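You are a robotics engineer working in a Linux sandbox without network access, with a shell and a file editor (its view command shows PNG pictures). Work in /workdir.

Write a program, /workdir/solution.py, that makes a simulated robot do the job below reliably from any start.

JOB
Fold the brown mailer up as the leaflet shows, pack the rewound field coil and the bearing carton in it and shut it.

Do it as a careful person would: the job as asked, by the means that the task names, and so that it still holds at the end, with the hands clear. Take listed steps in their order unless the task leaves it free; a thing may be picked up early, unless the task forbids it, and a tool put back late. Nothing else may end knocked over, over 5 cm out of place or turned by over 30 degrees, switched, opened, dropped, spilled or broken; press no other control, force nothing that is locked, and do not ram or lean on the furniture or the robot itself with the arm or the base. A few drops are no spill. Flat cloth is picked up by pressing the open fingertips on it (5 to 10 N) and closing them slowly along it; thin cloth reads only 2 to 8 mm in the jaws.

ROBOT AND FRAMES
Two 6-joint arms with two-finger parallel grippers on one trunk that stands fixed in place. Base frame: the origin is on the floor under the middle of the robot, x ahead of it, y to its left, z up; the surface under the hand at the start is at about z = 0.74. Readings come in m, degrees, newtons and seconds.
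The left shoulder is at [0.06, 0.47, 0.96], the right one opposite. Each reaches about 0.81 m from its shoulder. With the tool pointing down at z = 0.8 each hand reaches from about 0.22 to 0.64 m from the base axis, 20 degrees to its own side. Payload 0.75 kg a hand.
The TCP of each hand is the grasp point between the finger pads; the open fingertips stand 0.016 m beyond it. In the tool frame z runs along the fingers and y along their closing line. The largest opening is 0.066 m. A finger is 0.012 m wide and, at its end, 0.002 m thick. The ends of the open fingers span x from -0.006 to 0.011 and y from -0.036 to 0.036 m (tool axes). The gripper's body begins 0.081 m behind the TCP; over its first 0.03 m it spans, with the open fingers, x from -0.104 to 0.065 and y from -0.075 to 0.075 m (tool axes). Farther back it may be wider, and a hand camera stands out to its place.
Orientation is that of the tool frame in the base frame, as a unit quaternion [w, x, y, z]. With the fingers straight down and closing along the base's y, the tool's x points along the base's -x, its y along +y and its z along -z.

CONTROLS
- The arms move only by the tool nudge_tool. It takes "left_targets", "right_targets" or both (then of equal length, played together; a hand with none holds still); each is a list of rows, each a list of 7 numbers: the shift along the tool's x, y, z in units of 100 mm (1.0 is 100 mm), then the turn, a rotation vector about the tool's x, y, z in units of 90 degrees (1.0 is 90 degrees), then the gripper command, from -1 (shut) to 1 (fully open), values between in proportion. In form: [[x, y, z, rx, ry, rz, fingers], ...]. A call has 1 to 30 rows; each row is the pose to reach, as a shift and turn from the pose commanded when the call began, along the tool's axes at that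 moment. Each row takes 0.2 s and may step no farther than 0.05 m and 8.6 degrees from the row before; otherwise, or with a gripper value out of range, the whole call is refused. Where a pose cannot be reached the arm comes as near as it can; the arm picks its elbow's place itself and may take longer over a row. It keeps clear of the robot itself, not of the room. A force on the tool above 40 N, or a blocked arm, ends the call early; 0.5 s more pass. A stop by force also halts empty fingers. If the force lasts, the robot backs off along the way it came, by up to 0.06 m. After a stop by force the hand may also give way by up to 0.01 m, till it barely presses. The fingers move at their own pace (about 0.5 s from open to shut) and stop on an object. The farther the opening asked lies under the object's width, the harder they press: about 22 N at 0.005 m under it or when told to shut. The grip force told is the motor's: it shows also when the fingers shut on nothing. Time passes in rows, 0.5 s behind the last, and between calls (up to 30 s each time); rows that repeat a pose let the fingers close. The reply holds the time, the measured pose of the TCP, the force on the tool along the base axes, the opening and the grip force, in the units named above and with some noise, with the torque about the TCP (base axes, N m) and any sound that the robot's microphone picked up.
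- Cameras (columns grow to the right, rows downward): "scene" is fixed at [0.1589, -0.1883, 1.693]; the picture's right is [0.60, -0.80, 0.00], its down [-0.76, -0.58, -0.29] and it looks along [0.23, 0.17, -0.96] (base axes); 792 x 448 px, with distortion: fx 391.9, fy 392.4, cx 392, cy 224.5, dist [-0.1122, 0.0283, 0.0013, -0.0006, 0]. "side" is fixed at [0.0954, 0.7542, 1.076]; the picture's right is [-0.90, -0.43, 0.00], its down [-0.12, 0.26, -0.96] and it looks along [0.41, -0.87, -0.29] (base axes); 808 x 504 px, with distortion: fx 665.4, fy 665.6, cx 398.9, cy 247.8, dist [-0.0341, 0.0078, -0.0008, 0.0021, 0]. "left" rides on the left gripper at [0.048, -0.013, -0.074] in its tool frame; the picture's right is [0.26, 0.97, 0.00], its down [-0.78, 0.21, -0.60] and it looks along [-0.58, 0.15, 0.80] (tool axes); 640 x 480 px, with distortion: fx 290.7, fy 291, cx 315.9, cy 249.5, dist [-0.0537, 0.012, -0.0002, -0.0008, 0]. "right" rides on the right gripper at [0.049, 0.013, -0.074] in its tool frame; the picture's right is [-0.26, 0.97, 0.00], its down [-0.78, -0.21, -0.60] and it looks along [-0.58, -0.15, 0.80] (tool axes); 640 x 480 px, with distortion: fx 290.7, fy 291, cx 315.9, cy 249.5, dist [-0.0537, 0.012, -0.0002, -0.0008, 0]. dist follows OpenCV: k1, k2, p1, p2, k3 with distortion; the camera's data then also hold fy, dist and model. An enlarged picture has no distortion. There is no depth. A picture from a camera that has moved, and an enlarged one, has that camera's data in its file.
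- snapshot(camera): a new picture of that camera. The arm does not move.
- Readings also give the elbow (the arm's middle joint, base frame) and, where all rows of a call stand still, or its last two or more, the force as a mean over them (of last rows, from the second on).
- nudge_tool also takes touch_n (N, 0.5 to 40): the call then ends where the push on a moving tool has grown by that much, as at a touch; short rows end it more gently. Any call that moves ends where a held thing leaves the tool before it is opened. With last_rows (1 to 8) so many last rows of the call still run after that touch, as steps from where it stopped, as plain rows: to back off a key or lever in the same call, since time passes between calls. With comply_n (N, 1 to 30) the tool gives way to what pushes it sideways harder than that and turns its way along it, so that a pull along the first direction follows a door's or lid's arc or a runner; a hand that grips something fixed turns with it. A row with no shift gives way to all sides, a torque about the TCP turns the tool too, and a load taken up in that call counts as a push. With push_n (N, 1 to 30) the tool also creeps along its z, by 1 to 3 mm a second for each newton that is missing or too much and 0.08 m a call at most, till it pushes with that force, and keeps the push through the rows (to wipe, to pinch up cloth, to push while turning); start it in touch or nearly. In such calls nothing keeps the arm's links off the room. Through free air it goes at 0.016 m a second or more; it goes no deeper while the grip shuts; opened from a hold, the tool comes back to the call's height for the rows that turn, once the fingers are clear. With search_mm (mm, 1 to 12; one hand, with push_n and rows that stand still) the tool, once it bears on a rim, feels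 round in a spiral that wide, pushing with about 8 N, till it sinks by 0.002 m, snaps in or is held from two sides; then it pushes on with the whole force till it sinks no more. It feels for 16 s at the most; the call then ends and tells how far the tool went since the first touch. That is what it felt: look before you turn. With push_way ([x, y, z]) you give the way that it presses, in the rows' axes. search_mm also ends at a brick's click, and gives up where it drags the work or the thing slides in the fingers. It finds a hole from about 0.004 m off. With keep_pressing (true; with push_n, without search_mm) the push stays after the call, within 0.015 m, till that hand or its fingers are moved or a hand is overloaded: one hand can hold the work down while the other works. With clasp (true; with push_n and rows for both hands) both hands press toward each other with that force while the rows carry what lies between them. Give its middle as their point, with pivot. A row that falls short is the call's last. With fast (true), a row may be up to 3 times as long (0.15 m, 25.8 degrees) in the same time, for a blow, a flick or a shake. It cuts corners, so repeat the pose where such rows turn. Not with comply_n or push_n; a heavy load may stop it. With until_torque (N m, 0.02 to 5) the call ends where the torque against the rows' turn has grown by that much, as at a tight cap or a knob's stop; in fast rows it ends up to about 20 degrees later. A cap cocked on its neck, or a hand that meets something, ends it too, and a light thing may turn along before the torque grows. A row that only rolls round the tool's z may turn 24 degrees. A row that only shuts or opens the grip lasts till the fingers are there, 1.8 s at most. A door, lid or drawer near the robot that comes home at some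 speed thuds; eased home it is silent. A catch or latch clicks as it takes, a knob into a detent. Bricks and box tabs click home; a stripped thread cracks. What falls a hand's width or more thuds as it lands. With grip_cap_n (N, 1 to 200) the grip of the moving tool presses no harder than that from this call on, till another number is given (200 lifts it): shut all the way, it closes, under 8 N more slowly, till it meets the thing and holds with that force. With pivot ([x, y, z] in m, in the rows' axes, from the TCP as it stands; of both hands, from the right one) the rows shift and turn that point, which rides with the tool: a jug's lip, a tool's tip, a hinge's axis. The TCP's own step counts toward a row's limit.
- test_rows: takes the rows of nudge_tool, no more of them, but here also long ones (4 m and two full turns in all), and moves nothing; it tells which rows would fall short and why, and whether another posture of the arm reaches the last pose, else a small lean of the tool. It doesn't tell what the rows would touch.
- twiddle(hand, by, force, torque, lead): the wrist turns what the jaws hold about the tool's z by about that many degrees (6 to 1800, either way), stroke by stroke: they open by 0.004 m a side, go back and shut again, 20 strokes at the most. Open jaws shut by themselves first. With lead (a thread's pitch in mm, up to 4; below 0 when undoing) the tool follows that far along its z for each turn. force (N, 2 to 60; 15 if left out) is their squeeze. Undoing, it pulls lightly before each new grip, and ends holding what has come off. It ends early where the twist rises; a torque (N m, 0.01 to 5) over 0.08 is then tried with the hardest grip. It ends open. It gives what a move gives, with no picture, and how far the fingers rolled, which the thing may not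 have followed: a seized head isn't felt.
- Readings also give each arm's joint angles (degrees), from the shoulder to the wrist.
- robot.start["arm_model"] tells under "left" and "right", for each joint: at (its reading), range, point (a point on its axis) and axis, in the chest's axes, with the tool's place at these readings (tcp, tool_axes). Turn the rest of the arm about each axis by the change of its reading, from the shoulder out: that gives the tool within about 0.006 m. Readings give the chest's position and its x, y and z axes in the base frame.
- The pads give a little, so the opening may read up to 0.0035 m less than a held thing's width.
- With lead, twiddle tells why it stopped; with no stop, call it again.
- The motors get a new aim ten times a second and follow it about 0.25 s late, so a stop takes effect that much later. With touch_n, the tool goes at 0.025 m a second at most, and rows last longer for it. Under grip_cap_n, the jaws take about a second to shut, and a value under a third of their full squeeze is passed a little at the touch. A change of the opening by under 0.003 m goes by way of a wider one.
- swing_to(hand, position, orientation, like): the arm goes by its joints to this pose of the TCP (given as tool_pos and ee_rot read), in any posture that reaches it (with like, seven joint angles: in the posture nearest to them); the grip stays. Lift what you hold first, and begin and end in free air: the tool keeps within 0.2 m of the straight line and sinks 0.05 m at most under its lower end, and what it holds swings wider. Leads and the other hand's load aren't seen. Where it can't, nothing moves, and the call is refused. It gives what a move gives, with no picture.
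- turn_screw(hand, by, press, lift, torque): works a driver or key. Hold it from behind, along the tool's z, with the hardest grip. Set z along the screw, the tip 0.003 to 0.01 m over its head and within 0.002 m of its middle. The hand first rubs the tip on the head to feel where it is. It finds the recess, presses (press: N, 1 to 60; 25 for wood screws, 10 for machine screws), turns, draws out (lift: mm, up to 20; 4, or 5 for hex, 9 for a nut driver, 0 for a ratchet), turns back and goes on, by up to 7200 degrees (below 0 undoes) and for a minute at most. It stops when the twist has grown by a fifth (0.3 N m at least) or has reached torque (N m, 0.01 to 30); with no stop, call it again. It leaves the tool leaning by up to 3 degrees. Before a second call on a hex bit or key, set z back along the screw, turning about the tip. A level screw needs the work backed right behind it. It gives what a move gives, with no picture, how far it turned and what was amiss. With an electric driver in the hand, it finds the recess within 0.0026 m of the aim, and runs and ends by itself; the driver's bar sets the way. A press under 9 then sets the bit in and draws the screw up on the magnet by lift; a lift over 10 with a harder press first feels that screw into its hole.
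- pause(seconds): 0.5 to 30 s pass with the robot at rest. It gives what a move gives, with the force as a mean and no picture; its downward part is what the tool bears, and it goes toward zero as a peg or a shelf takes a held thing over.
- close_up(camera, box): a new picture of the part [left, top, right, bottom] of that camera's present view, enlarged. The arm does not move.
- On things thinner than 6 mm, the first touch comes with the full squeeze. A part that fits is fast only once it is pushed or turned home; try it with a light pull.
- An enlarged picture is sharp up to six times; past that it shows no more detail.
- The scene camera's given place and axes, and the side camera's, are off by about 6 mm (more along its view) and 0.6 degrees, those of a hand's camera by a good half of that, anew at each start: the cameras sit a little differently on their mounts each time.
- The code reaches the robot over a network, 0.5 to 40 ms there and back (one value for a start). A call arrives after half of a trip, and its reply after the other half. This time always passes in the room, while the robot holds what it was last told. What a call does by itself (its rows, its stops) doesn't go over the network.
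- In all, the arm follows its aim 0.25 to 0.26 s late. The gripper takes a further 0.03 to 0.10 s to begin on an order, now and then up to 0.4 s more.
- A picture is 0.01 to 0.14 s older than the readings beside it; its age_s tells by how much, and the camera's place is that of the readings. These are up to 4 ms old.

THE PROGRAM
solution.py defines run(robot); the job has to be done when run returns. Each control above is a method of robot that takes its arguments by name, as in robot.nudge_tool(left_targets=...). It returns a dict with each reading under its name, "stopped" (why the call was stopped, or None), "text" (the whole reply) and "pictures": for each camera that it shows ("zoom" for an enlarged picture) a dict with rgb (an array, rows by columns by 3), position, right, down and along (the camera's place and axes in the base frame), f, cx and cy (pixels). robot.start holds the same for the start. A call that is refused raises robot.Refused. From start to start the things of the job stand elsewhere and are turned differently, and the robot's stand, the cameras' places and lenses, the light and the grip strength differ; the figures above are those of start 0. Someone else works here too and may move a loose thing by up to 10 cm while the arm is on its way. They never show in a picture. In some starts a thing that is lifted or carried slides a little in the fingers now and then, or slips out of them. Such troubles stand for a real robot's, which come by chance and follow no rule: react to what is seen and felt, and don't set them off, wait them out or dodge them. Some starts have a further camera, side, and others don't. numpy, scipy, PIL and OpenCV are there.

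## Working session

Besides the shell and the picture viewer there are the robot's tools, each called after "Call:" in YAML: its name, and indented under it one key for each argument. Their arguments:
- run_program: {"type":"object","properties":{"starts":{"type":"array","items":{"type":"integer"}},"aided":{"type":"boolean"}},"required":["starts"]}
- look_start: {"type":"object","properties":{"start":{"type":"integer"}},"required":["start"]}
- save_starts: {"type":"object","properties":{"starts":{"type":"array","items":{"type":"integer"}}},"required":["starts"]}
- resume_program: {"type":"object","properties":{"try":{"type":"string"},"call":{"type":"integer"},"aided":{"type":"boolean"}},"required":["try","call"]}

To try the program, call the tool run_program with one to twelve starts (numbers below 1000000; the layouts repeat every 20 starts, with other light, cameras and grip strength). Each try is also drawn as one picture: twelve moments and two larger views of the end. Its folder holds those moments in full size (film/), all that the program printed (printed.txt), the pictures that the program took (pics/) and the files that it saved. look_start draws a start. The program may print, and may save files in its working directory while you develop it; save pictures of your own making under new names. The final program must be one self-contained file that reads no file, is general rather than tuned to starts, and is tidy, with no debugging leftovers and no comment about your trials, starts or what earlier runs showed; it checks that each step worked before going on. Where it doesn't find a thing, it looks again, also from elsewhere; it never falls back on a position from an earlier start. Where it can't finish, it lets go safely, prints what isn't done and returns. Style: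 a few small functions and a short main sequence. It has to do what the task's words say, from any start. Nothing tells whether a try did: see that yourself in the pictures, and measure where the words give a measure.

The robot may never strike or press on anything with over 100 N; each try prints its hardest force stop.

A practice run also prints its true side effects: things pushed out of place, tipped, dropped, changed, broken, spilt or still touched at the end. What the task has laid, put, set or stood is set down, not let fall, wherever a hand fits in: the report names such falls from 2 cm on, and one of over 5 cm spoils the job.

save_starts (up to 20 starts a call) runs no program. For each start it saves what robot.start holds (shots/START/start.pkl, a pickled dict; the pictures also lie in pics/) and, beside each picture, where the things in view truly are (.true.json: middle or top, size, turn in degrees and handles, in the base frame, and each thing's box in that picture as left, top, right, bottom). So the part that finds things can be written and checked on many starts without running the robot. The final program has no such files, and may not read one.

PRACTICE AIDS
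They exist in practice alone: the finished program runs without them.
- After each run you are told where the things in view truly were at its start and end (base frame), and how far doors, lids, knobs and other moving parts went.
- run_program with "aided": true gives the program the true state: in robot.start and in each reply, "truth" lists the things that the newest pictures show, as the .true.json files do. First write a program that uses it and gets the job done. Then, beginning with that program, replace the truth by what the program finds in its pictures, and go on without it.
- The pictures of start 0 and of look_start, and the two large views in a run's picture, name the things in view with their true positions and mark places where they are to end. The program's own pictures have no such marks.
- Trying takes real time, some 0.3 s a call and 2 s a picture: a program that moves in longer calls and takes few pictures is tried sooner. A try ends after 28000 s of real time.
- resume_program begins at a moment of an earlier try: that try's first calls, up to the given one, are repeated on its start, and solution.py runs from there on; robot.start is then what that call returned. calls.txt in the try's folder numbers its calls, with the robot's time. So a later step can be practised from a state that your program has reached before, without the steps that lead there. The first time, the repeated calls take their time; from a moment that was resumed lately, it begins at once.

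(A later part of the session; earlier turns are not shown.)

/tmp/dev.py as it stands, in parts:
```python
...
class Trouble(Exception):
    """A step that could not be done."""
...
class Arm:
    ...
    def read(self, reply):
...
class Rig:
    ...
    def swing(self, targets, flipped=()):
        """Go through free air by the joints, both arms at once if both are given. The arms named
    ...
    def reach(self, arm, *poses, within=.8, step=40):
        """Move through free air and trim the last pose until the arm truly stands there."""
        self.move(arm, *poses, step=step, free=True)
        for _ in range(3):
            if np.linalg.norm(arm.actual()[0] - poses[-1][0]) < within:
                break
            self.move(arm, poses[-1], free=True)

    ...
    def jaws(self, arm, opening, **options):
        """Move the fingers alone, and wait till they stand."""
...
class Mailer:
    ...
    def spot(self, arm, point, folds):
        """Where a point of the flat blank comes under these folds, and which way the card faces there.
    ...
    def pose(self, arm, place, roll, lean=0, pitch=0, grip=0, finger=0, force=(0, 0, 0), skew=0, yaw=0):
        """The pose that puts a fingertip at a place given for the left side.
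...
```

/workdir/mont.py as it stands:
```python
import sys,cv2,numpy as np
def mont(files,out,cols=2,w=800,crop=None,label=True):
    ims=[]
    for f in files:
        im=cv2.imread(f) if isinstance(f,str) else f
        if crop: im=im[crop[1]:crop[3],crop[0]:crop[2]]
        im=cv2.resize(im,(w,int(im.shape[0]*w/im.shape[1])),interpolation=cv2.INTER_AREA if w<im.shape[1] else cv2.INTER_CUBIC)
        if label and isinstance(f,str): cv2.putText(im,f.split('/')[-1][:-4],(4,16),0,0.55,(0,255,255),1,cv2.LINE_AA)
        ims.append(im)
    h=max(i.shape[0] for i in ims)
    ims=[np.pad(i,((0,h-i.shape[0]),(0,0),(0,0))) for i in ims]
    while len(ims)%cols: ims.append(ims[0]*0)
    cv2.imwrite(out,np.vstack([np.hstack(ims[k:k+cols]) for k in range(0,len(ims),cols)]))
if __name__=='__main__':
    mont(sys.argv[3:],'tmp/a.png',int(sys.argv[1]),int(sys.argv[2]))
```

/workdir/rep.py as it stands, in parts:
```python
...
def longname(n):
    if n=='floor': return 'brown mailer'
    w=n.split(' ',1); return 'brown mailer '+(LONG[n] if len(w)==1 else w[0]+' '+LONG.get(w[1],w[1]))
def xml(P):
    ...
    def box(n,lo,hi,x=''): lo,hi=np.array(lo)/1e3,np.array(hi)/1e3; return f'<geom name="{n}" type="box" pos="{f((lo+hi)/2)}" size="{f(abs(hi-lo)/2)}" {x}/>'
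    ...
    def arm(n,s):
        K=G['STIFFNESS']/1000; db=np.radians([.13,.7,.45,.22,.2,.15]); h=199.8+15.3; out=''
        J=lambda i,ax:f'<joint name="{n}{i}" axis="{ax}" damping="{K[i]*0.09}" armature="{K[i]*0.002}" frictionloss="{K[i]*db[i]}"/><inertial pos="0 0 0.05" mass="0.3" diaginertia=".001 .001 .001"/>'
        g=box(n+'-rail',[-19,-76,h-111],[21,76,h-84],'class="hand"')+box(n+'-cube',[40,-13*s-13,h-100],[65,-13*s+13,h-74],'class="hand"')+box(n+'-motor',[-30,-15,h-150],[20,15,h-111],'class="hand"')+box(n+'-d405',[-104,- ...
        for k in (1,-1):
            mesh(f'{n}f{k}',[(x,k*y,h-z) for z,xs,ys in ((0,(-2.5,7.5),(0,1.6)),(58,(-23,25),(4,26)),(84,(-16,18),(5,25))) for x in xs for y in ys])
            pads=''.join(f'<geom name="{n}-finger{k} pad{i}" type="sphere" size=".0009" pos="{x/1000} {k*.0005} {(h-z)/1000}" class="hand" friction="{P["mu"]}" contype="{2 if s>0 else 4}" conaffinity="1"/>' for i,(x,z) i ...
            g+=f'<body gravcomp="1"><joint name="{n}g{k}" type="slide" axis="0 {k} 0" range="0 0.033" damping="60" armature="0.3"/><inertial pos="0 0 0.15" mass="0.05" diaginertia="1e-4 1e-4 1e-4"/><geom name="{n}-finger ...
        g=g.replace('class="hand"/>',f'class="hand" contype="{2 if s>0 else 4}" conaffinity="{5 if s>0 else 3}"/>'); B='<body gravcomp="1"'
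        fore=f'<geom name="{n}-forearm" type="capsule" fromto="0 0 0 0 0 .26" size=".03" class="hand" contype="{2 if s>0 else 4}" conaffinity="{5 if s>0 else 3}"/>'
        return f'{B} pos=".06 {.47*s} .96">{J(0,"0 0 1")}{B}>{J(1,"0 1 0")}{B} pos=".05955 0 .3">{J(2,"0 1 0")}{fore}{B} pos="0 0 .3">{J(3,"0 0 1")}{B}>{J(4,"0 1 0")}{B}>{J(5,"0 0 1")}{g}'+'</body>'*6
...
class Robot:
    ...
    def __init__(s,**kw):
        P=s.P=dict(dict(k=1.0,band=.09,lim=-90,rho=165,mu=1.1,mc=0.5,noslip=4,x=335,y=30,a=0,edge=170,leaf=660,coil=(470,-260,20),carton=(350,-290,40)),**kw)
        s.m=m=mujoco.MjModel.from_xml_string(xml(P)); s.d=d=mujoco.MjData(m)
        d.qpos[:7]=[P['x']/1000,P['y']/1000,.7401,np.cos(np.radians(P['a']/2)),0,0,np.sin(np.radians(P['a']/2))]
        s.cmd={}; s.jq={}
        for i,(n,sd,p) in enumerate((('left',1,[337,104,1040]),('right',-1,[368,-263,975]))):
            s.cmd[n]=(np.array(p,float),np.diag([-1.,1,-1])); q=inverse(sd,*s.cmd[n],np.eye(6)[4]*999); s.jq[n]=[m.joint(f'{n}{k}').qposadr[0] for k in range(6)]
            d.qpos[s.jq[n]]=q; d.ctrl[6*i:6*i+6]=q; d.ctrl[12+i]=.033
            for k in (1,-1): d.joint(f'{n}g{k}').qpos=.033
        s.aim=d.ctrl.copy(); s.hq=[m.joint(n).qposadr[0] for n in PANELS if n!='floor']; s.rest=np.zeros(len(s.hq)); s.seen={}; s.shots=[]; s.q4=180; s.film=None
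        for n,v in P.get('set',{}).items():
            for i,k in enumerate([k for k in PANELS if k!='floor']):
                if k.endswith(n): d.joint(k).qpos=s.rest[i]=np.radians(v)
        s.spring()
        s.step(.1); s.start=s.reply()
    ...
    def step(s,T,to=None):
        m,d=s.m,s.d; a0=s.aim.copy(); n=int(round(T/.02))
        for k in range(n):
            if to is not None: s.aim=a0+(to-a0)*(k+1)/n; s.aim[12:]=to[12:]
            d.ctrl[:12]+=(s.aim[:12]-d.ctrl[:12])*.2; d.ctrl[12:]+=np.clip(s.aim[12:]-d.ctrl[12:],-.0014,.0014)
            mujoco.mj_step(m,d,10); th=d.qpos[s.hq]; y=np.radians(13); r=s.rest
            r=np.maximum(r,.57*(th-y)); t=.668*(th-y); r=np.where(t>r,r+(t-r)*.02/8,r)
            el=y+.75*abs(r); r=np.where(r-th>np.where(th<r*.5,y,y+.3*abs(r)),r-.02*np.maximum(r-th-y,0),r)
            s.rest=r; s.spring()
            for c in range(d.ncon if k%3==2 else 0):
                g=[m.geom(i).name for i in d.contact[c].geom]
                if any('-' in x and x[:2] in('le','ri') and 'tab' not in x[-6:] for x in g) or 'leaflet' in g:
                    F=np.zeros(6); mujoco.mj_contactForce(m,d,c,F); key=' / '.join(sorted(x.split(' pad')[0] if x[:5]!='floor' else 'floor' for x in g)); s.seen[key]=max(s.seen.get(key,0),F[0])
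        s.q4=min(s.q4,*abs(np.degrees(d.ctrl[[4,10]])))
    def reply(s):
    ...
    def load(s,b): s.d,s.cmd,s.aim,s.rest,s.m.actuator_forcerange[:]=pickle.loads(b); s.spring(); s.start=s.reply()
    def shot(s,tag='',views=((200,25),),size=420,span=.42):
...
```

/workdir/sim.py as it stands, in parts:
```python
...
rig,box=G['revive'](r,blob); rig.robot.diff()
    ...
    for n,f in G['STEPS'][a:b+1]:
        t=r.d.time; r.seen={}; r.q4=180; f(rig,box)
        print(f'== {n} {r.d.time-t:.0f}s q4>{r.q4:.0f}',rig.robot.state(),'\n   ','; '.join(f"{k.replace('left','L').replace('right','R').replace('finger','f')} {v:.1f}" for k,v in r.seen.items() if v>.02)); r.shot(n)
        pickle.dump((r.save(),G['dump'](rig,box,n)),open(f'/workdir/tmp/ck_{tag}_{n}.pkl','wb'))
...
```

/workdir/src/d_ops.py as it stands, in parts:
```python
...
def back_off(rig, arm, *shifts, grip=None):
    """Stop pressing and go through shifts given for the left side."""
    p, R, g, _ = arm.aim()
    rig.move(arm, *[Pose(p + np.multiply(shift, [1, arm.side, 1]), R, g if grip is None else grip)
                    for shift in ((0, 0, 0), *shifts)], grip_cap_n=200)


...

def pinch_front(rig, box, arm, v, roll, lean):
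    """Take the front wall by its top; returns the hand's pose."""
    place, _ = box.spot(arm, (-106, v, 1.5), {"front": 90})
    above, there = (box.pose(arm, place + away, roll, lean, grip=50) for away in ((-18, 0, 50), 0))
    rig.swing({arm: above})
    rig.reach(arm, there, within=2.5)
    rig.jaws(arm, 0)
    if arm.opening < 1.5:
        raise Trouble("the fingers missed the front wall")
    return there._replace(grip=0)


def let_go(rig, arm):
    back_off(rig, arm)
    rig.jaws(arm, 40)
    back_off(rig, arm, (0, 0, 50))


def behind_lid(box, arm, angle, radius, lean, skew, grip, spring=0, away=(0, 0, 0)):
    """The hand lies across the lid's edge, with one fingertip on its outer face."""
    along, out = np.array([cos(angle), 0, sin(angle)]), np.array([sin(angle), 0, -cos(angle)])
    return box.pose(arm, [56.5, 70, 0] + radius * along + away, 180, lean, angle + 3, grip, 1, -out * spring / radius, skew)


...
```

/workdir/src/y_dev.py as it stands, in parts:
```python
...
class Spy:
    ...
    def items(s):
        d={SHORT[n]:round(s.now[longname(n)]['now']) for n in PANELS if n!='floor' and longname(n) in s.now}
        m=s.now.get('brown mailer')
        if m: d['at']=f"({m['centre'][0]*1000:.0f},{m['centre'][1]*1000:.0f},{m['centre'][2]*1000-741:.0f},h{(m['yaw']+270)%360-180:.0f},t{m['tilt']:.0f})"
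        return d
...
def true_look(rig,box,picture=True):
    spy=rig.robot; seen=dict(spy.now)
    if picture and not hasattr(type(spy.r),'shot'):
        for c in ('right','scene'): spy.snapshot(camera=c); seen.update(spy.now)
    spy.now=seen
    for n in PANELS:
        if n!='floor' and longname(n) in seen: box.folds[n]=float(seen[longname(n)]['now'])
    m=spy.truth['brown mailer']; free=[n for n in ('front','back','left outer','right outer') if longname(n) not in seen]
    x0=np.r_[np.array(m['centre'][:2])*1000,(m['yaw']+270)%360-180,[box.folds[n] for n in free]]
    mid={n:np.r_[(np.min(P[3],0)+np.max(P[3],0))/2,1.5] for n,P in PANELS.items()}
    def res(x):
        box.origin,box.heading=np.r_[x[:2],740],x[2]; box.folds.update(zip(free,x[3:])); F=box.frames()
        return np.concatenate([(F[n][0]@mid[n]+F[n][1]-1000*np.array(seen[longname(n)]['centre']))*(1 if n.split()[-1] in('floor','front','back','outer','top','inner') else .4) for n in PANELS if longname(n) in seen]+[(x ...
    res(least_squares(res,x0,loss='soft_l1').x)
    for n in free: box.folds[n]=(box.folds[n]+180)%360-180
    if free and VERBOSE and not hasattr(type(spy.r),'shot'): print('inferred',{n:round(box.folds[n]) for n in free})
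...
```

Call:
resume_program:
  try: "037_start0"
  call: 300
  aided: true

```text
start 0: the program ran to its end; ended at 691 s after 75 calls; force stops 0; side effects: none; picture: runs/039_start0/film.png
truly, at the start (base frame, m): brown mailer middle [0.349, 0.038, 0.741], turned -70.0 degrees; rewound field coil middle [0.471, -0.202, 0.748], turned -18.0 degrees; brown mailer inside top [0.353, 0.039, 0.743], turned -70.0 degrees; bearing carton middle [0.356, -0.248, 0.748], turned -115.0 degrees; brown mailer right inner wall middle [0.417, -0.144, 0.741], turned to 0.0 degrees (shut 90.0, open 0.0); brown mailer right wall top middle [0.405, -0.112, 0.741], turned to 0.0 degrees (shut 90.0, open 0.0); brown mailer right front ear middle [0.308, -0.1, 0.741], turned to -0.0 degrees (shut 90.0, open 0.0); brown mailer right outer wall middle [0.393, -0.08, 0.741], turned to -0.0 degrees (shut 90.0, open 0.0); brown mailer left outer wall middle [0.306, 0.155, 0.741], turned to -0.0 degrees (shut 90.0, open 0.0); brown mailer left back ear middle [0.391, 0.176, 0.741], turned to 0.0 degrees (shut 90.0, open 0.0); brown mailer left wall top middle [0.294, 0.188, 0.741], turned to 0.0 degrees (shut 90.0, open 0.0); brown mailer back wall middle [0.432, 0.068, 0.741], turned to -0.0 degrees (shut 90.0, open 0.0); brown mailer left front ear middle [0.228, 0.115, 0.741], turned to -0.0 degrees (shut 90.0, open 0.0); brown mailer front wall middle [0.267, 0.007, 0.741], turned to 0.0 degrees (shut 90.0, open 0.0); brown mailer left inner wall middle [0.282, 0.22, 0.741], turned to 0.0 degrees (shut 90.0, open 0.0); brown mailer right back ear middle [0.47, -0.04, 0.741], turned to 0.0 degrees (shut 90.0, open 0.0)
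truly, at the end (base frame, m): brown mailer middle [0.243, -0.006, 0.741], turned -90.0 degrees; rewound field coil middle [0.252, 0.029, 0.751], turned -3.0 degrees; brown mailer inside top [0.247, -0.006, 0.743], turned -90.0 degrees; bearing carton middle [0.252, -0.035, 0.751], turned -1.0 degrees; yellow pilot lamp middle [0.37, 0.351, 0.763], turned -90.0 degrees; red link plug middle [0.31, 0.349, 0.762], turned -90.0 degrees; brown mailer right lid wing middle [0.266, -0.099, 0.854], turned to 62.8 degrees (shut 90.0, open 0.0); red pilot lamp middle [0.37, 0.395, 0.763], turned -90.0 degrees; blue link plug middle [0.31, 0.395, 0.762], turned -90.0 degrees; lamp block middle [0.34, 0.395, 0.747], turned -90.0 degrees; brown mailer right wall top middle [0.242, -0.096, 0.804], turned to 94.9 degrees (shut 90.0, open 0.0); brown mailer right back ear middle [0.273, -0.096, 0.771], turned to 89.5 degrees (shut 90.0, open 0.0); brown mailer right outer wall middle [0.242, -0.099, 0.773], turned to 89.6 degrees (shut 90.0, open 0.0); brown mailer left lid wing middle [0.265, 0.075, 0.854], turned to 91.8 degrees (shut 90.0, open 0.0); brown mailer right inner wall middle [0.242, -0.093, 0.773], turned to 85.5 degrees (shut 90.0, open 0.0); green pilot lamp middle [0.37, 0.439, 0.763], turned -90.0 degrees
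truly, parts that move: brown mailer right inner wall turns from 90 (shut) to 0 (open) degrees: 0 at the start, 0 to 90.3 on the way, 85.5 at the end; brown mailer right wall top turns from 90 (shut) to 0 (open) degrees: 0 at the start, 0 to 94.9 on the way, 94.9 at the end; brown mailer right front ear turns from 90 (shut) to 0 (open) degrees: -0 at the start, -0 to -0 on the way, -0 at the end; brown mailer right outer wall turns from 90 (shut) to 0 (open) degrees: -0 at the start, -0 to 89.6 on the way, 89.6 at the end; brown mailer left outer wall turns from 90 (shut) to 0 (open) degrees: -0 at the start, -0 to 89.6 on the way, 89.6 at the end; brown mailer left back ear turns from 90 (shut) to 0 (open) degrees: 0 at the start, 0 to 89.5 on the way, 89.5 at the end; brown mailer left wall top turns from 90 (shut) to 0 (open) degrees: 0 at the start, 0 to 83.2 on the way, 82.8 at the end; brown mailer back wall turns from 90 (shut) to 0 (open) degrees: -0 at the start, -0 to 91.2 on the way, 91.2 at the end
0,h5,t0)
348 t642 L4 tip(12,231,144.7) e(0.4,-0.4,0.0) op66.2 R4 tip(-10,-274,145.2) e(0.4,-1.0,0.5) op65.6 | 
== wingL 348 lfe=90 lw=92 lo=90 lt=83 li=96 rw=87 rt=89 at=(355,39,0,h5,t0)
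inferred {'front': 90, 'back': 88, 'right outer': 90}
351 t646 R11 tip(59,-31,253.2) e(-2.3,-0.1,0.4) op0.1 | 
352 t647 R3 tip(57,-9,223.6) e(-0.7,0.6,7.1) op0.1 | 
353 t648 R4 tip(9,3,196.6) e(-4.6,2.8,-5.3) op0.1 | L=5 T=59
354 t650 R4 tip(-46,3,162.5) e(-4.3,2.6,-5.9) op0.1 | L=0 T=58
355 t653 L17 tip(95,42,144.7) e(-0.1,2.4,-0.2) op49.9 | at=(361,21,0,h-2,t0)
356 t655 L4 tip(68,2,33.2) e(2.7,2.3,-1.8) op49.9 | L=4 at=(347,19,0,h4,t0)
357 t657 L8 tip(60,-2,33.6) e(-4.9,-2.5,-1.4) op49.9 R8 tip(-41,-8,119.9) e(8.4,-7.5,-8.0) op0.1 | at=(341,18,0,h6,t0)
358 t658 L2 tip(59,-4,35.4) e(-6.2,-4.5,0.3) op49.9 R2 tip(-39,-5,122.4) e(15.5,-9.8,-4.3) op0.1 | at=(340,18,0,h7,t0)
359 t659 L2 tip(54,-5,34.3) e(-11.1,-5.4,-0.8) op49.9 R2 tip(-36,-5,116.2) e(22.2,-13.5,-2.6) op0.1 | L=6
360 t660 L2 tip(48,-10,36.1) e(-16.5,-10.5,1.0) op49.9 R2 tip(-38,-4,109.4) e(26.4,-15.5,-2.9) op0.1 | L=4 at=(333,17,0,h10,t0)
361 t661 L3 tip(46,-10,35.7) e(-18.2,-10.3,0.5) op49.9 R3 tip(-47,-1,105.9) e(29.5,-14.6,1.0) op0.1 | 
362 t662 L3 tip(48,-12,38.7) e(-17.1,-12.4,3.6) op49.9 R3 tip(-55,0,94.1) e(31.1,-14.0,2.4) op0.1 | L=3
363 t663 L3 tip(44,-10,34.2) e(-20.1,-10.1,-0.9) op49.9 R3 tip(-59,-0,80.7) e(32.2,-14.1,3.2) op0.1 | L=5 at=(332,17,0,h10,t0)
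364 t664 L3 tip(45,-11,34.9) e(-19.6,-11.2,-0.3) op49.9 R3 tip(-64,2,68.1) e(31.7,-12.1,2.5) op0.1 | L=4
365 t667 L8 tip(66,-0,34.7) e(0.8,-0.1,-0.3) op49.9 R8 tip(-66,-2,77.0) e(1.6,-1.4,-4.3) op0.1 | L=1 at=(318,21,0,h10,t0)
366 t668 L5 tip(96,42,143.4) e(1.4,2.2,-1.6) op49.9 R5 tip(-68,-0,142.3) e(2.8,-0.2,-4.0) op0.1 | 
367 t672 L16 tip(18,233,145.1) e(0.8,-0.5,0.4) op66.1 R16 tip(-29,-270,145.2) e(0.9,-0.6,0.5) op65.7 | rw=62 at=(326,5,0,h12,t0)
== tuck 367 lw=92 lt=83 rbe=90 rw=62 ro=90 rt=89 ri=90 at=(326,5,0,h12,t0)
inferred {'front': 90, 'back': 89, 'left outer': 90}
370 t674 R9 tip(62,-1,216.3) e(0.9,-0.6,-3.7) op0.0 | L=-1 T=57
371 t676 R3 tip(63,0,157.3) e(1.7,0.1,-2.6) op0.0 | L=0
372 t677 R6 tip(-19,-1,85.1) e(8.4,-1.4,17.7) op0.0 | L=22 T=70 rw=63 rt=94 ri=86 at=(258,0,0,h2,t0)
373 t688 | rw=60 rt=95
374 t689 R4 tip(-28,-1,123.2) e(0.1,-1.1,-4.1) op0.0 | L=12 T=58 rw=63 at=(246,-3,0,h1,t0)
375 t691 R7 tip(-23,-239,143.8) e(1.8,-1.3,-0.9) op65.5 | at=(243,-6,0,h0,t0)
== lid 375 lw=92 rbe=90 rw=63 ro=90 rt=95 ri=86 at=(243,-6,0,h0,t0)
```

```bash
cd /workdir; head -60 runs/039_start0/printed.txt; python3 - <<'E'
import pickle
L=pickle.load(open('/workdir/runs/039_start0/log.pkl','rb'))
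for n,k,kw,r in L:
    if 349<=n<=356:
        print(n,k,[(t['name'][13:],round(t.get('now',0)),t['centre']) for t in r.get('truth',[]) if 'lid' in t['name'] or 'tuck' in t['name'] or t['name']=='brown mailer'])
E
```

```text
inferred {'front': 90, 'back': 85, 'right outer': 61}
303 t566 L26 tip(-74,21,101.8) e(0.8,-1.0,0.8) op49.8 | F=89 B=84 L=1 T=58 rt=89 ri=90 at=(348,40,0,h2,t0)
304 t567 L3 tip(-56,23,52.3) e(0.1,0.8,1.3) op49.8 | rbe=90 ro=90
305 t568 L2 tip(-56,21,51.9) e(0.9,-0.7,0.9) op2.5 | F=90 at=(349,40,1,h2,t0)
306 t569 L2 tip(-56,21,51.8) e(0.9,-0.8,0.7) op2.5 | at=(349,40,0,h2,t0)
307 t570 L2 tip(-56,21,51.9) e(0.8,-0.8,0.9) op2.5 | 
308 t571 L1 tip(-55,22,51.7) e(0.9,-0.5,0.7) op2.5 | at=(349,40,1,h2,t0)
309 t576 R22 tip(123,-206,142.3) e(-1.5,1.1,-0.5) op66.1 | 
310 t577 R4 tip(115,-136,122.9) e(-1.5,1.9,0.2) op66.1 | 
311 t578 R3 tip(81,-138,127.1) e(4.2,-2.4,-0.7) op65.5 | B=88 L=6 rw=17
312 t580 R3 tip(56,-122,124.5) e(0.4,-1.4,-0.4) op65.5 | B=89 rw=46
313 t581 R6 tip(51,-91,124.3) e(-1.6,1.6,-0.7) op65.8 | L=3 rw=75
314 t583 R6 tip(52,-59,128.9) e(0.2,2.5,2.2) op63.2 | L=-2 rw=103
315 t584 R3 tip(50,-55,122.3) e(1.3,-3.9,-4.4) op41.7 | F=89 rw=124 at=(349,41,0,h2,t0)
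316 t586 R3 tip(55,-46,121.8) e(-0.1,-1.1,-4.4) op25.1 | L=-3 rw=153
317 t586 R2 tip(59,-42,121.8) e(-2.0,0.3,-4.0) op12.1 | rw=169
318 t587 R2 tip(59,-42,122.1) e(-2.5,0.9,-4.0) op7.3 | B=88 L=-2 rw=172 at=(349,41,1,h2,t0)
319 t590 R11 tip(50,-155,144.1) e(2.6,-2.3,-1.3) op65.4 | L=-1 rw=92
320 t591 L1 tip(-56,23,51.4) e(0.4,0.6,0.4) op2.5 | at=(349,41,0,h2,t0)
321 t592 L2 tip(-56,23,51.4) e(0.6,0.9,0.4) op39.7 | 
322 t593 L3 tip(-56,22,99.9) e(0.4,0.2,-1.1) op39.7 | T=57
323 t600 L30 tip(8,206,140.4) e(-1.1,-0.5,1.1) op65.5 R30 tip(-9,-271,144.8) e(0.2,0.4,0.1) op65.4 | 
324 t601 L4 tip(12,232,146.0) e(-0.1,-0.8,1.3) op65.5 R4 tip(-9,-271,144.8) e(0.1,0.3,0.1) op65.4 | 
== wingR 324 lfe=90 lbe=90 lo=90 lt=83 li=96 rw=92 at=(349,41,0,h2,t0)
inferred {'front': 90, 'back': 87, 'right outer': 61}
327 t607 R26 tip(-74,-22,101.6) e(0.8,-0.0,0.5) op49.8 | T=45
328 t608 R3 tip(-56,-23,51.5) e(0.1,-0.7,0.5) op49.8 | rw=88
329 t609 R2 tip(-56,-22,51.7) e(0.4,0.4,0.7) op2.6 | F=90 L=0 at=(350,41,0,h2,t0)
330 t610 R2 tip(-56,-21,51.7) e(0.5,0.5,0.7) op2.6 | 
331 t611 R2 tip(-56,-22,51.8) e(0.3,0.2,0.7) op2.6 | 
332 t612 R1 tip(-56,-22,51.7) e(0.3,0.2,0.7) op2.6 | 
333 t617 L21 tip(120,206,143.3) e(-0.9,-1.3,-0.7) op65.5 | 
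334 t618 L4 tip(113,138,123.7) e(-0.4,0.6,-0.3) op65.5 | 
335 t619 L3 tip(74,137,128.1) e(1.3,1.2,0.0) op65.2 | B=90 L=7 lw=23 at=(350,41,1,h2,t0)
336 t620 L3 tip(50,121,124.8) e(-2.1,0.3,0.2) op65.1 | B=91 L=8 lw=50 at=(350,41,1,h2,t1)
337 t622 L6 tip(45,91,125.0) e(-3.6,-2.0,0.6) op65.5 | L=3 lw=77
338 t624 L6 tip(48,59,128.3) e(-0.1,-2.7,2.1) op65.8 | L=-2 lw=104 at=(350,40,1,h2,t0)
339 t625 L3 tip(45,55,123.9) e(-0.0,3.6,-2.2) op42.1 | L=-1 lw=124 at=(350,40,0,h2,t0)
340 t627 L3 tip(51,46,124.3) e(-0.9,1.0,-1.7) op24.7 | L=-3 lw=152
341 t628 L2 tip(56,43,124.4) e(-1.7,0.9,-1.5) op9.6 | lw=171
342 t629 L2 tip(56,43,124.4) e(-1.7,0.2,-1.6) op7.2 | L=-2 lw=172
343 t632 L11 tip(44,152,145.2) e(0.5,-0.7,0.3) op66.2 | L=-1 lw=92
344 t632 R1 tip(-56,-22,51.6) e(0.3,-0.3,0.6) op2.6 | 
345 t634 R2 tip(-55,-23,50.9) e(1.2,-0.7,-0.1) op39.8 | at=(350,41,0,h2,t0)
346 t635 R3 tip(-55,-22,98.9) e(1.2,0.4,-2.1) op39.8 | T=44 rw=87
347 t641 L30 tip(12,231,144.3) e(0.4,-0.3,-0.4) op66.2 R30 tip(-9,-243,140.5) e(0.6,-0.1,0.1) op65.6 | at=(355,39,0,h5,t0)
348 t642 L4 tip(12,231,144.7) e(0.4,-0.4,0.0) op66.2 R4 tip(-10,-274,145.2) e(0.4,-1.0,0.5) op65.6 | 
== wingL 348 lfe=90 lw=92 lo=90 lt=83 li=96 rw=87 rt=89 at=(355,39,0,h5,t0)
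inferred {'front': 90, 'back': 88, 'right outer': 90}
351 t646 R11 tip(59,-31,253.2) e(-2.3,-0.1,0.4) op0.1 | 
352 t647 R3 tip(57,-9,223.6) e(-0.7,0.6,7.1) op0.1 | 
353 t648 R4 tip(9,3,196.6) e(-4.6,2.8,-5.3) op0.1 | L=5 T=59
354 t650 R4 tip(-46,3,162.5) e(-4.3,2.6,-5.9) op0.1 | L=0 T=58
355 t653 L17 tip(95,42,144.7) e(-0.1,2.4,-0.2) op49.9 | at=(361,21,0,h-2,t0)
356 t655 L4 tip(68,2,33.2) e(2.7,2.3,-1.8) op49.9 | L=4 at=(347,19,0,h4,t0)
357 t657 L8 tip(60,-2,33.6) e(-4.9,-2.5,-1.4) op49.9 R8 tip(-41,-8,119.9) e(8.4,-7.5,-8.0) op0.1 | at=(341,18,0,h6,t0)
358 t658 L2 tip(59,-4,35.4) e(-6.2,-4.5,0.3) op49.9 R2 tip(-39,-5,122.4) e(15.5,-9.8,-4.3) op0.1 | at=(340,18,0,h7,t0)
359 t659 L2 tip(54,-5,34.3) e(-11.1,-5.4,-0.8) op49.9 R2 tip(-36,-5,116.2) e(22.2,-13.5,-2.6) op0.1 | L=6
360 t660 L2 tip(48,-10,36.1) e(-16.5,-10.5,1.0) op49.9 R2 tip(-38,-4,109.4) e(26.4,-15.5,-2.9) op0.1 | L=4 at=(333,17,0,h10,t0)
361 t661 L3 tip(46,-10,35.7) e(-18.2,-10.3,0.5) op49.9 R3 tip(-47,-1,105.9) e(29.5,-14.6,1.0) op0.1 | 
349 snapshot [('', 0, [0.355, 0.039, 0.741]), ('left lid wing', 92, [0.379, 0.123, 0.86]), ('right lid wing', 87, [0.395, -0.041, 0.86])]
350 snapshot [('', 0, [0.355, 0.039, 0.741]), ('left lid wing', 92, [0.379, 0.123, 0.86]), ('right lid wing', 87, [0.395, -0.041, 0.86])]
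351 nudge_tool [('', 0, [0.355, 0.039, 0.741]), ('tuck flap', 44, [0.391, 0.042, 0.934]), ('lid', -1, [0.41, 0.044, 0.859]), ('left lid wing', 92, [0.379, 0.123, 0.86]), ('right lid wing', 87, [0.395, -0.041, 0.86])]
352 nudge_tool [('', 0, [0.355, 0.039, 0.741]), ('tuck flap', 44, [0.391, 0.042, 0.934]), ('lid', -1, [0.41, 0.044, 0.859]), ('right lid wing', 87, [0.395, -0.041, 0.86]), ('left lid wing', 92, [0.379, 0.123, 0.86])]
353 nudge_tool [('', 0, [0.355, 0.039, 0.741]), ('tuck flap', 59, [0.373, 0.04, 0.925]), ('lid', 5, [0.404, 0.043, 0.859]), ('left lid wing', 92, [0.373, 0.122, 0.857]), ('right lid wing', 87, [0.389, -0.041, 0.857])]
354 nudge_tool [('', 0, [0.355, 0.039, 0.741]), ('tuck flap', 58, [0.385, 0.042, 0.929]), ('lid', 0, [0.409, 0.044, 0.859]), ('left lid wing', 92, [0.379, 0.122, 0.859]), ('right lid wing', 87, [0.394, -0.041, 0.86])]
355 nudge_tool [('', 0, [0.361, 0.021, 0.741]), ('left lid wing', 92, [0.395, 0.101, 0.859]), ('tuck flap', 58, [0.39, 0.02, 0.929]), ('lid', 0, [0.415, 0.019, 0.859]), ('right lid wing', 87, [0.389, -0.063, 0.859])]
356 nudge_tool [('', 0, [0.347, 0.019, 0.741]), ('tuck flap', 58, [0.366, 0.021, 0.926]), ('lid', 4, [0.396, 0.023, 0.859]), ('left lid wing', 92, [0.367, 0.102, 0.857]), ('right lid wing', 87, [0.379, -0.062, 0.857])]
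```

View /workdir/runs/039_start0/film.png

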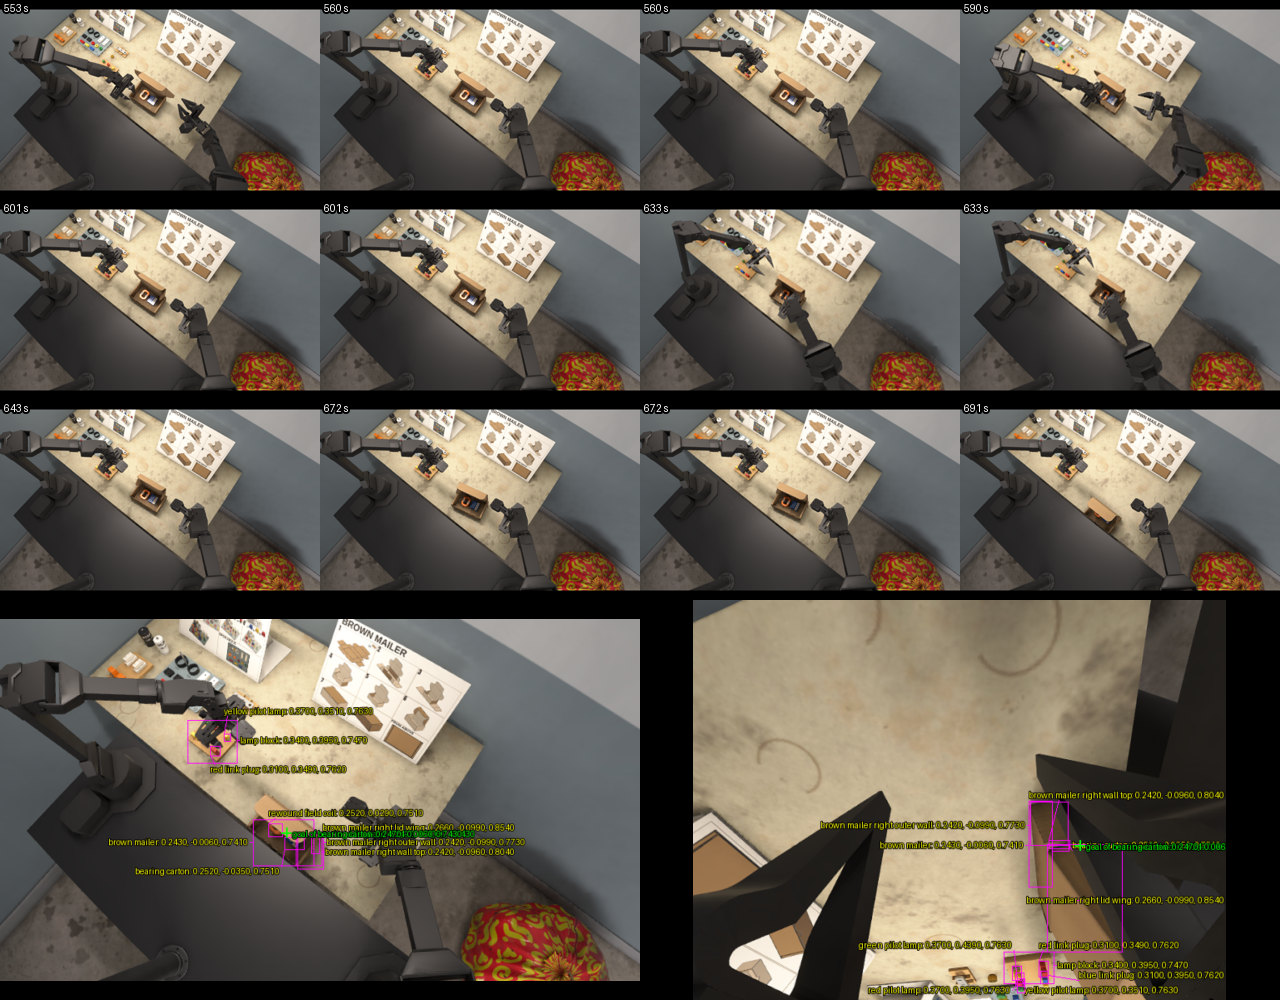

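```bash
cd /workdir; python3 - <<'E'
s=open('src/y_dev.py').read()
s=s.replace("        if n!='floor' and longname(n) in seen: box.folds[n]=float(seen[longname(n)]['now'])","        if n!='floor' and longname(n) in spy.truth and (longname(n) in seen or n.split()[-1] in('lid','tuck','wing')): box.folds[n]=float(spy.truth[longname(n)]['now'])")
open('src/y_dev.py','w').write(s)
s=open('rep.py').read()
s=s.replace("""g=g.replace('class="hand"/>',f'class="hand" contype""","""g=g.replace('class="hand"/>',f'class="hand" margin="{P["near"]}" gap="{P["near"]}" contype""")
s=s.replace("dict(dict(k=1.0,","dict(dict(near=.012,k=1.0,")
s=s.replace("s.seen[key]=max(s.seen.get(key,0),F[0])","s.seen[key]=max(s.seen.get(key,0),F[0])\n                    if any(w in key for w in('rail','cube','motor','d405','wrist')) and d.contact[c].dist*1000<s.near.get(key,(99,))[0]: s.near[key]=(d.contact[c].dist*1000,d.time)")
s=s.replace("s.seen={}; s.shots=[]","s.seen={}; s.near={}; s.shots=[]")
open('rep.py','w').write(s)
s=open('sim.py').read()
s=s.replace("r.seen={}; r.q4","r.seen={}; r.near={}; r.q4")
s=s.replace("if v>.02)); r.shot(n)","if v>.02),'\\n    near:','; '.join(f\"{k.replace('left','L').replace('right','R')} {v[0]:.0f}@{v[1]:.0f}\" for k,v in r.near.items())); r.shot(n)")
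open('sim.py','w').write(s)
E
python3 -c "import mujoco; print(mujoco.__version__)"; time python3 sim.py crease lid v=0 2>&1 | tail -20
```

```text
3.10.0
== crease 34s q4>3 F=87 B=85 L=-1 T=48 lfe=90 lbe=90 lo=90 lt=89 li=90 rfe=90 rbe=90 ro=90 rt=89 ri=90 at=(354,36,0,h-4,t0) 
    front / L-f1 8.2; front l / L-f1 18.7; front / L-f-1 17.7; front l / L-f-1 3.7; R-f1 / tuck 12.1; R-f-1 / tuck 28.3; L-rail / tuck 11.3 
    near: L-rail / tuck 12@82; R wing / R-cube 14@82; R wing / R-rail 21@82
== wingR 38s q4>1 F=86 B=85 T=48 lfe=90 lbe=90 lo=90 lt=89 li=90 rfe=90 rbe=90 rw=95 ro=90 rt=89 ri=90 at=(361,40,0,h-1,t0) 
    L-rail / tuck 0.1; front / L-f1 18.3; front l / L-f1 9.2; front / L-f-1 18.7; front l / L-f-1 4.3; R wing / R-f1 15.5; lid / R-f-1 9.3 
    near: L-rail / tuck 12@128; L-wrist / tuck 20@112
== wingL 39s q4>0 F=86 B=85 T=47 lfe=90 lbe=90 lw=95 lo=90 lt=89 li=90 rfe=90 rbe=90 rw=82 ro=90 rt=89 ri=90 at=(368,34,0,h-5,t0) 
    R-rail / tuck 0.2; R wing / R-rail 1.2; front / R-f1 16.9; front r / R-f1 3.8; front / R-f-1 17.5; front r / R-f-1 10.9; L wing / L-f-1 13.8; L-f1 / lid 8.0 
    near: R-rail / tuck 12@166; R wing / R-rail 12@139
== tuck 26s q4>48 F=86 B=90 L=70 T=99 lfe=90 lbe=90 lw=95 lo=90 lt=89 li=90 rfe=90 rbe=90 rw=89 ro=90 rt=92 ri=87 at=(368,37,0,h-1,t0) 
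    R-f1 / tuck 1.4; R-f-1 / tuck 5.6; back / L-f1 5.1 
    near: L-cube / lid 14@187; L outer / L-rail 17@193; L top / L-rail 19@193; back / L-rail 19@193; L-rail / lid 21@193; L wing / L-rail 23@184; L back ear / L-rail 20@193; L inner / L-rail 22@193
== lid 18s q4>55 F=85 B=89 L=93 T=86 lfe=90 lbe=90 lw=95 lo=89 lt=89 li=90 rfe=90 rbe=90 rw=89 ro=89 rt=92 ri=87 at=(369,37,0,h-1,t0) 
    lid / R-f1 3.3; lid / R-f-1 2.7 
    near: 
real	1m49.900s
user	1m47.616s
sys	0m0.295s
```

```bash
cd /workdir; sed -i 's/margin="{P\["near"\]}" gap=/gap=/' rep.py; python3 - <<'E'
s=open('/workdir/src/d_ops.py').read()
a=s.index('def pinch_front'); b=s.index('def behind_lid')
s=s[:a]+'''def pinch_front(rig, box, arm, v, roll, lean):
    """Take the front wall by its top, coming from the robot's side; returns the hand's pose."""
    place, _ = box.spot(arm, (-106, v, 1.5), {"front": 90})

    def at(*away):
        return box.pose(arm, place + away, roll, lean, 4, 50)
    rig.swing({arm: at(-30, 150 - v, 60)})
    rig.reach(arm, at(-30, 0, 30), at(-6, 0, 22), at(0, 0, 0), within=2.5)
    rig.jaws(arm, 0)
    if arm.opening < 1.5:
        raise Trouble("the fingers missed the front wall")
    return at(0, 0, 0)._replace(grip=0)


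def let_go(rig, arm):
    back_off(rig, arm)
    rig.jaws(arm, 40)
    back_off(rig, arm, (0, 0, 22), (-30, 0, 30), (-30, 130, 60))


'''+s[b:]
open('/workdir/src/d_ops.py','w').write(s)
E
time python3 sim.py crease lid v=0 2>&1 | tail -20
```

```text
== crease 35s q4>3 F=85 B=85 T=56 lfe=90 lbe=90 lo=90 lt=89 li=90 rfe=90 rbe=90 ro=90 rt=89 ri=90 at=(354,34,0,h-4,t0) 
    front / L-f1 9.1; front l / L-f1 6.3; front / L-f-1 9.1; front l / L-f-1 8.4; R-f1 / tuck 10.4; R-f-1 / tuck 11.7; L-rail / tuck 2.7 
    near: L-rail / tuck -0@83
== wingR 40s q4>0 F=85 B=86 L=2 T=55 lfe=90 lbe=90 lo=90 lt=89 li=90 rfe=90 rbe=90 rw=95 ro=90 rt=89 ri=90 at=(360,35,0,h-3,t0) 
    front / L-f1 19.7; front l / L-f1 8.4; front / L-f-1 18.4; front l / L-f-1 8.5; R wing / R-f1 15.9; lid / R-f-1 9.9 
    near: 
== wingL 41s q4>1 F=85 B=86 L=2 T=55 lfe=90 lbe=90 lw=95 lo=90 lt=89 li=90 rfe=90 rbe=90 rw=95 ro=90 rt=89 ri=90 at=(370,32,0,h-5,t0) 
    front r / R-f-1 9.6; front / R-f1 18.3; front r / R-f1 7.9; front / R-f-1 19.4; L wing / L-f-1 14.8; L-f1 / lid 7.9 
    near: R wing / R-rail 1@143
== tuck 26s q4>47 F=85 B=85 L=35 T=67 lfe=90 lbe=90 lw=95 lo=90 lt=89 li=90 rfe=90 rbe=90 rw=95 ro=90 rt=89 ri=90 at=(386,-8,0,h22,t0) 
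    R-f1 / tuck 1.3; R-f-1 / tuck 5.1; back / L-f1 4.1 
    near: L-cube / lid 11@191
== lid 18s q4>59 F=85 B=91 L=49 T=54 lfe=90 lbe=90 lw=95 lo=90 lt=89 li=90 rfe=90 rbe=90 rw=95 ro=89 rt=89 ri=90 at=(377,-13,0,h20,t0) 
    lid / R-f1 6.0; lid / R-f-1 1.0 
    near: 
real	2m1.211s
user	1m59.636s
sys	0m0.319s
```

```bash
cd /workdir; time python3 sim.py tuck tuck film=3 "views=((235,35),)" 2>&1 | tail -22
```

```text
93 t180 R12 tip(35,-19,246.2) e(-1.0,0.6,0.1) op-1.0 | 
94 t181 R3 tip(31,0,208.2) e(-0.1,0.0,0.1) op-1.0 | 
95 t182 R4 tip(-14,1,176.9) e(-3.1,1.4,-1.0) op-1.0 | B=85 L=23 T=65
96 t184 R4 tip(-55,1,137.5) e(-2.7,1.2,-0.1) op-1.1 | B=89 L=42 at=(369,32,0,h-5,t0)
97 t187 L16 tip(95,40,145.2) e(-0.1,-0.3,0.2) op50.0 | 
98 t189 L4 tip(67,1,35.3) e(2.1,1.0,0.4) op50.0 | B=91 L=39 T=68 at=(369,33,0,h-4,t0)
99 t190 L2 tip(66,1,35.2) e(1.1,1.4,0.2) op50.0 R2 tip(-54,1,126.5) e(-4.9,1.0,-1.4) op-1.1 | L=40 T=80
100 t190 L2 tip(66,1,35.1) e(1.1,1.4,0.1) op50.0 R2 tip(-46,0,120.8) e(-5.1,1.0,-1.3) op-1.1 | L=39 T=95 at=(369,32,0,h-4,t0)
101 t191 L2 tip(66,2,34.8) e(1.2,2.0,-0.1) op50.1 R2 tip(-36,-1,116.1) e(-0.5,0.3,0.9) op-1.0 | B=90 L=38 T=110 at=(370,31,0,h-2,t0)
102 t192 L2 tip(66,2,34.8) e(1.2,2.0,-0.2) op50.0 R2 tip(-31,-1,111.6) e(2.7,-0.2,2.9) op-1.1 | L=39 T=120
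103 t193 L2 tip(66,2,34.6) e(1.2,2.3,-0.3) op49.9 R2 tip(-35,-1,102.4) e(3.7,-0.8,2.8) op-1.0 | L=45 T=121 at=(371,31,0,h-2,t0)
104 t194 L2 tip(66,3,34.5) e(1.4,2.5,-0.4) op49.8 R2 tip(-38,-1,90.8) e(4.7,-1.8,2.0) op-1.1 | L=53 T=122
105 t195 L3 tip(67,3,34.6) e(1.8,2.8,-0.3) op50.0 R3 tip(-41,-1,78.4) e(5.7,-2.7,1.6) op-1.0 | L=61
106 t196 L2 tip(67,4,34.4) e(2.2,3.5,-0.5) op49.9 R2 tip(-43,-1,67.7) e(6.0,-3.4,1.3) op-1.0 | L=67 T=119 at=(372,32,1,h-1,t0)
107 t198 L6 tip(66,1,34.6) e(1.0,1.2,-0.3) op50.0 R6 tip(-71,1,81.4) e(-3.3,0.7,0.1) op-1.0 | B=88 L=60 T=84 at=(368,33,0,h-2,t0)
108 t199 L5 tip(96,41,145.0) e(1.2,1.3,0.0) op50.0 R5 tip(-70,-0,146.5) e(0.8,-0.2,0.1) op-1.0 | B=87 L=35 T=67 at=(369,32,0,h-1,t0)
109 t203 L15 tip(-41,238,144.8) e(0.0,-0.3,0.1) op66.0 R15 tip(4,-265,144.7) e(-0.0,-0.1,-0.0) op66.0 | B=85 at=(386,-8,0,h22,t0)
== tuck 26s q4>47 F=85 B=85 L=35 T=67 lfe=90 lbe=90 lw=95 lo=90 lt=89 li=90 rfe=90 rbe=90 rw=95 ro=90 rt=89 ri=90 at=(386,-8,0,h22,t0) 
    R-f1 / tuck 1.3; R-f-1 / tuck 5.1; back / L-f1 4.1 
    near: L-cube / lid 11@191
real	0m26.767s
user	0m26.259s
sys	0m0.396s
```

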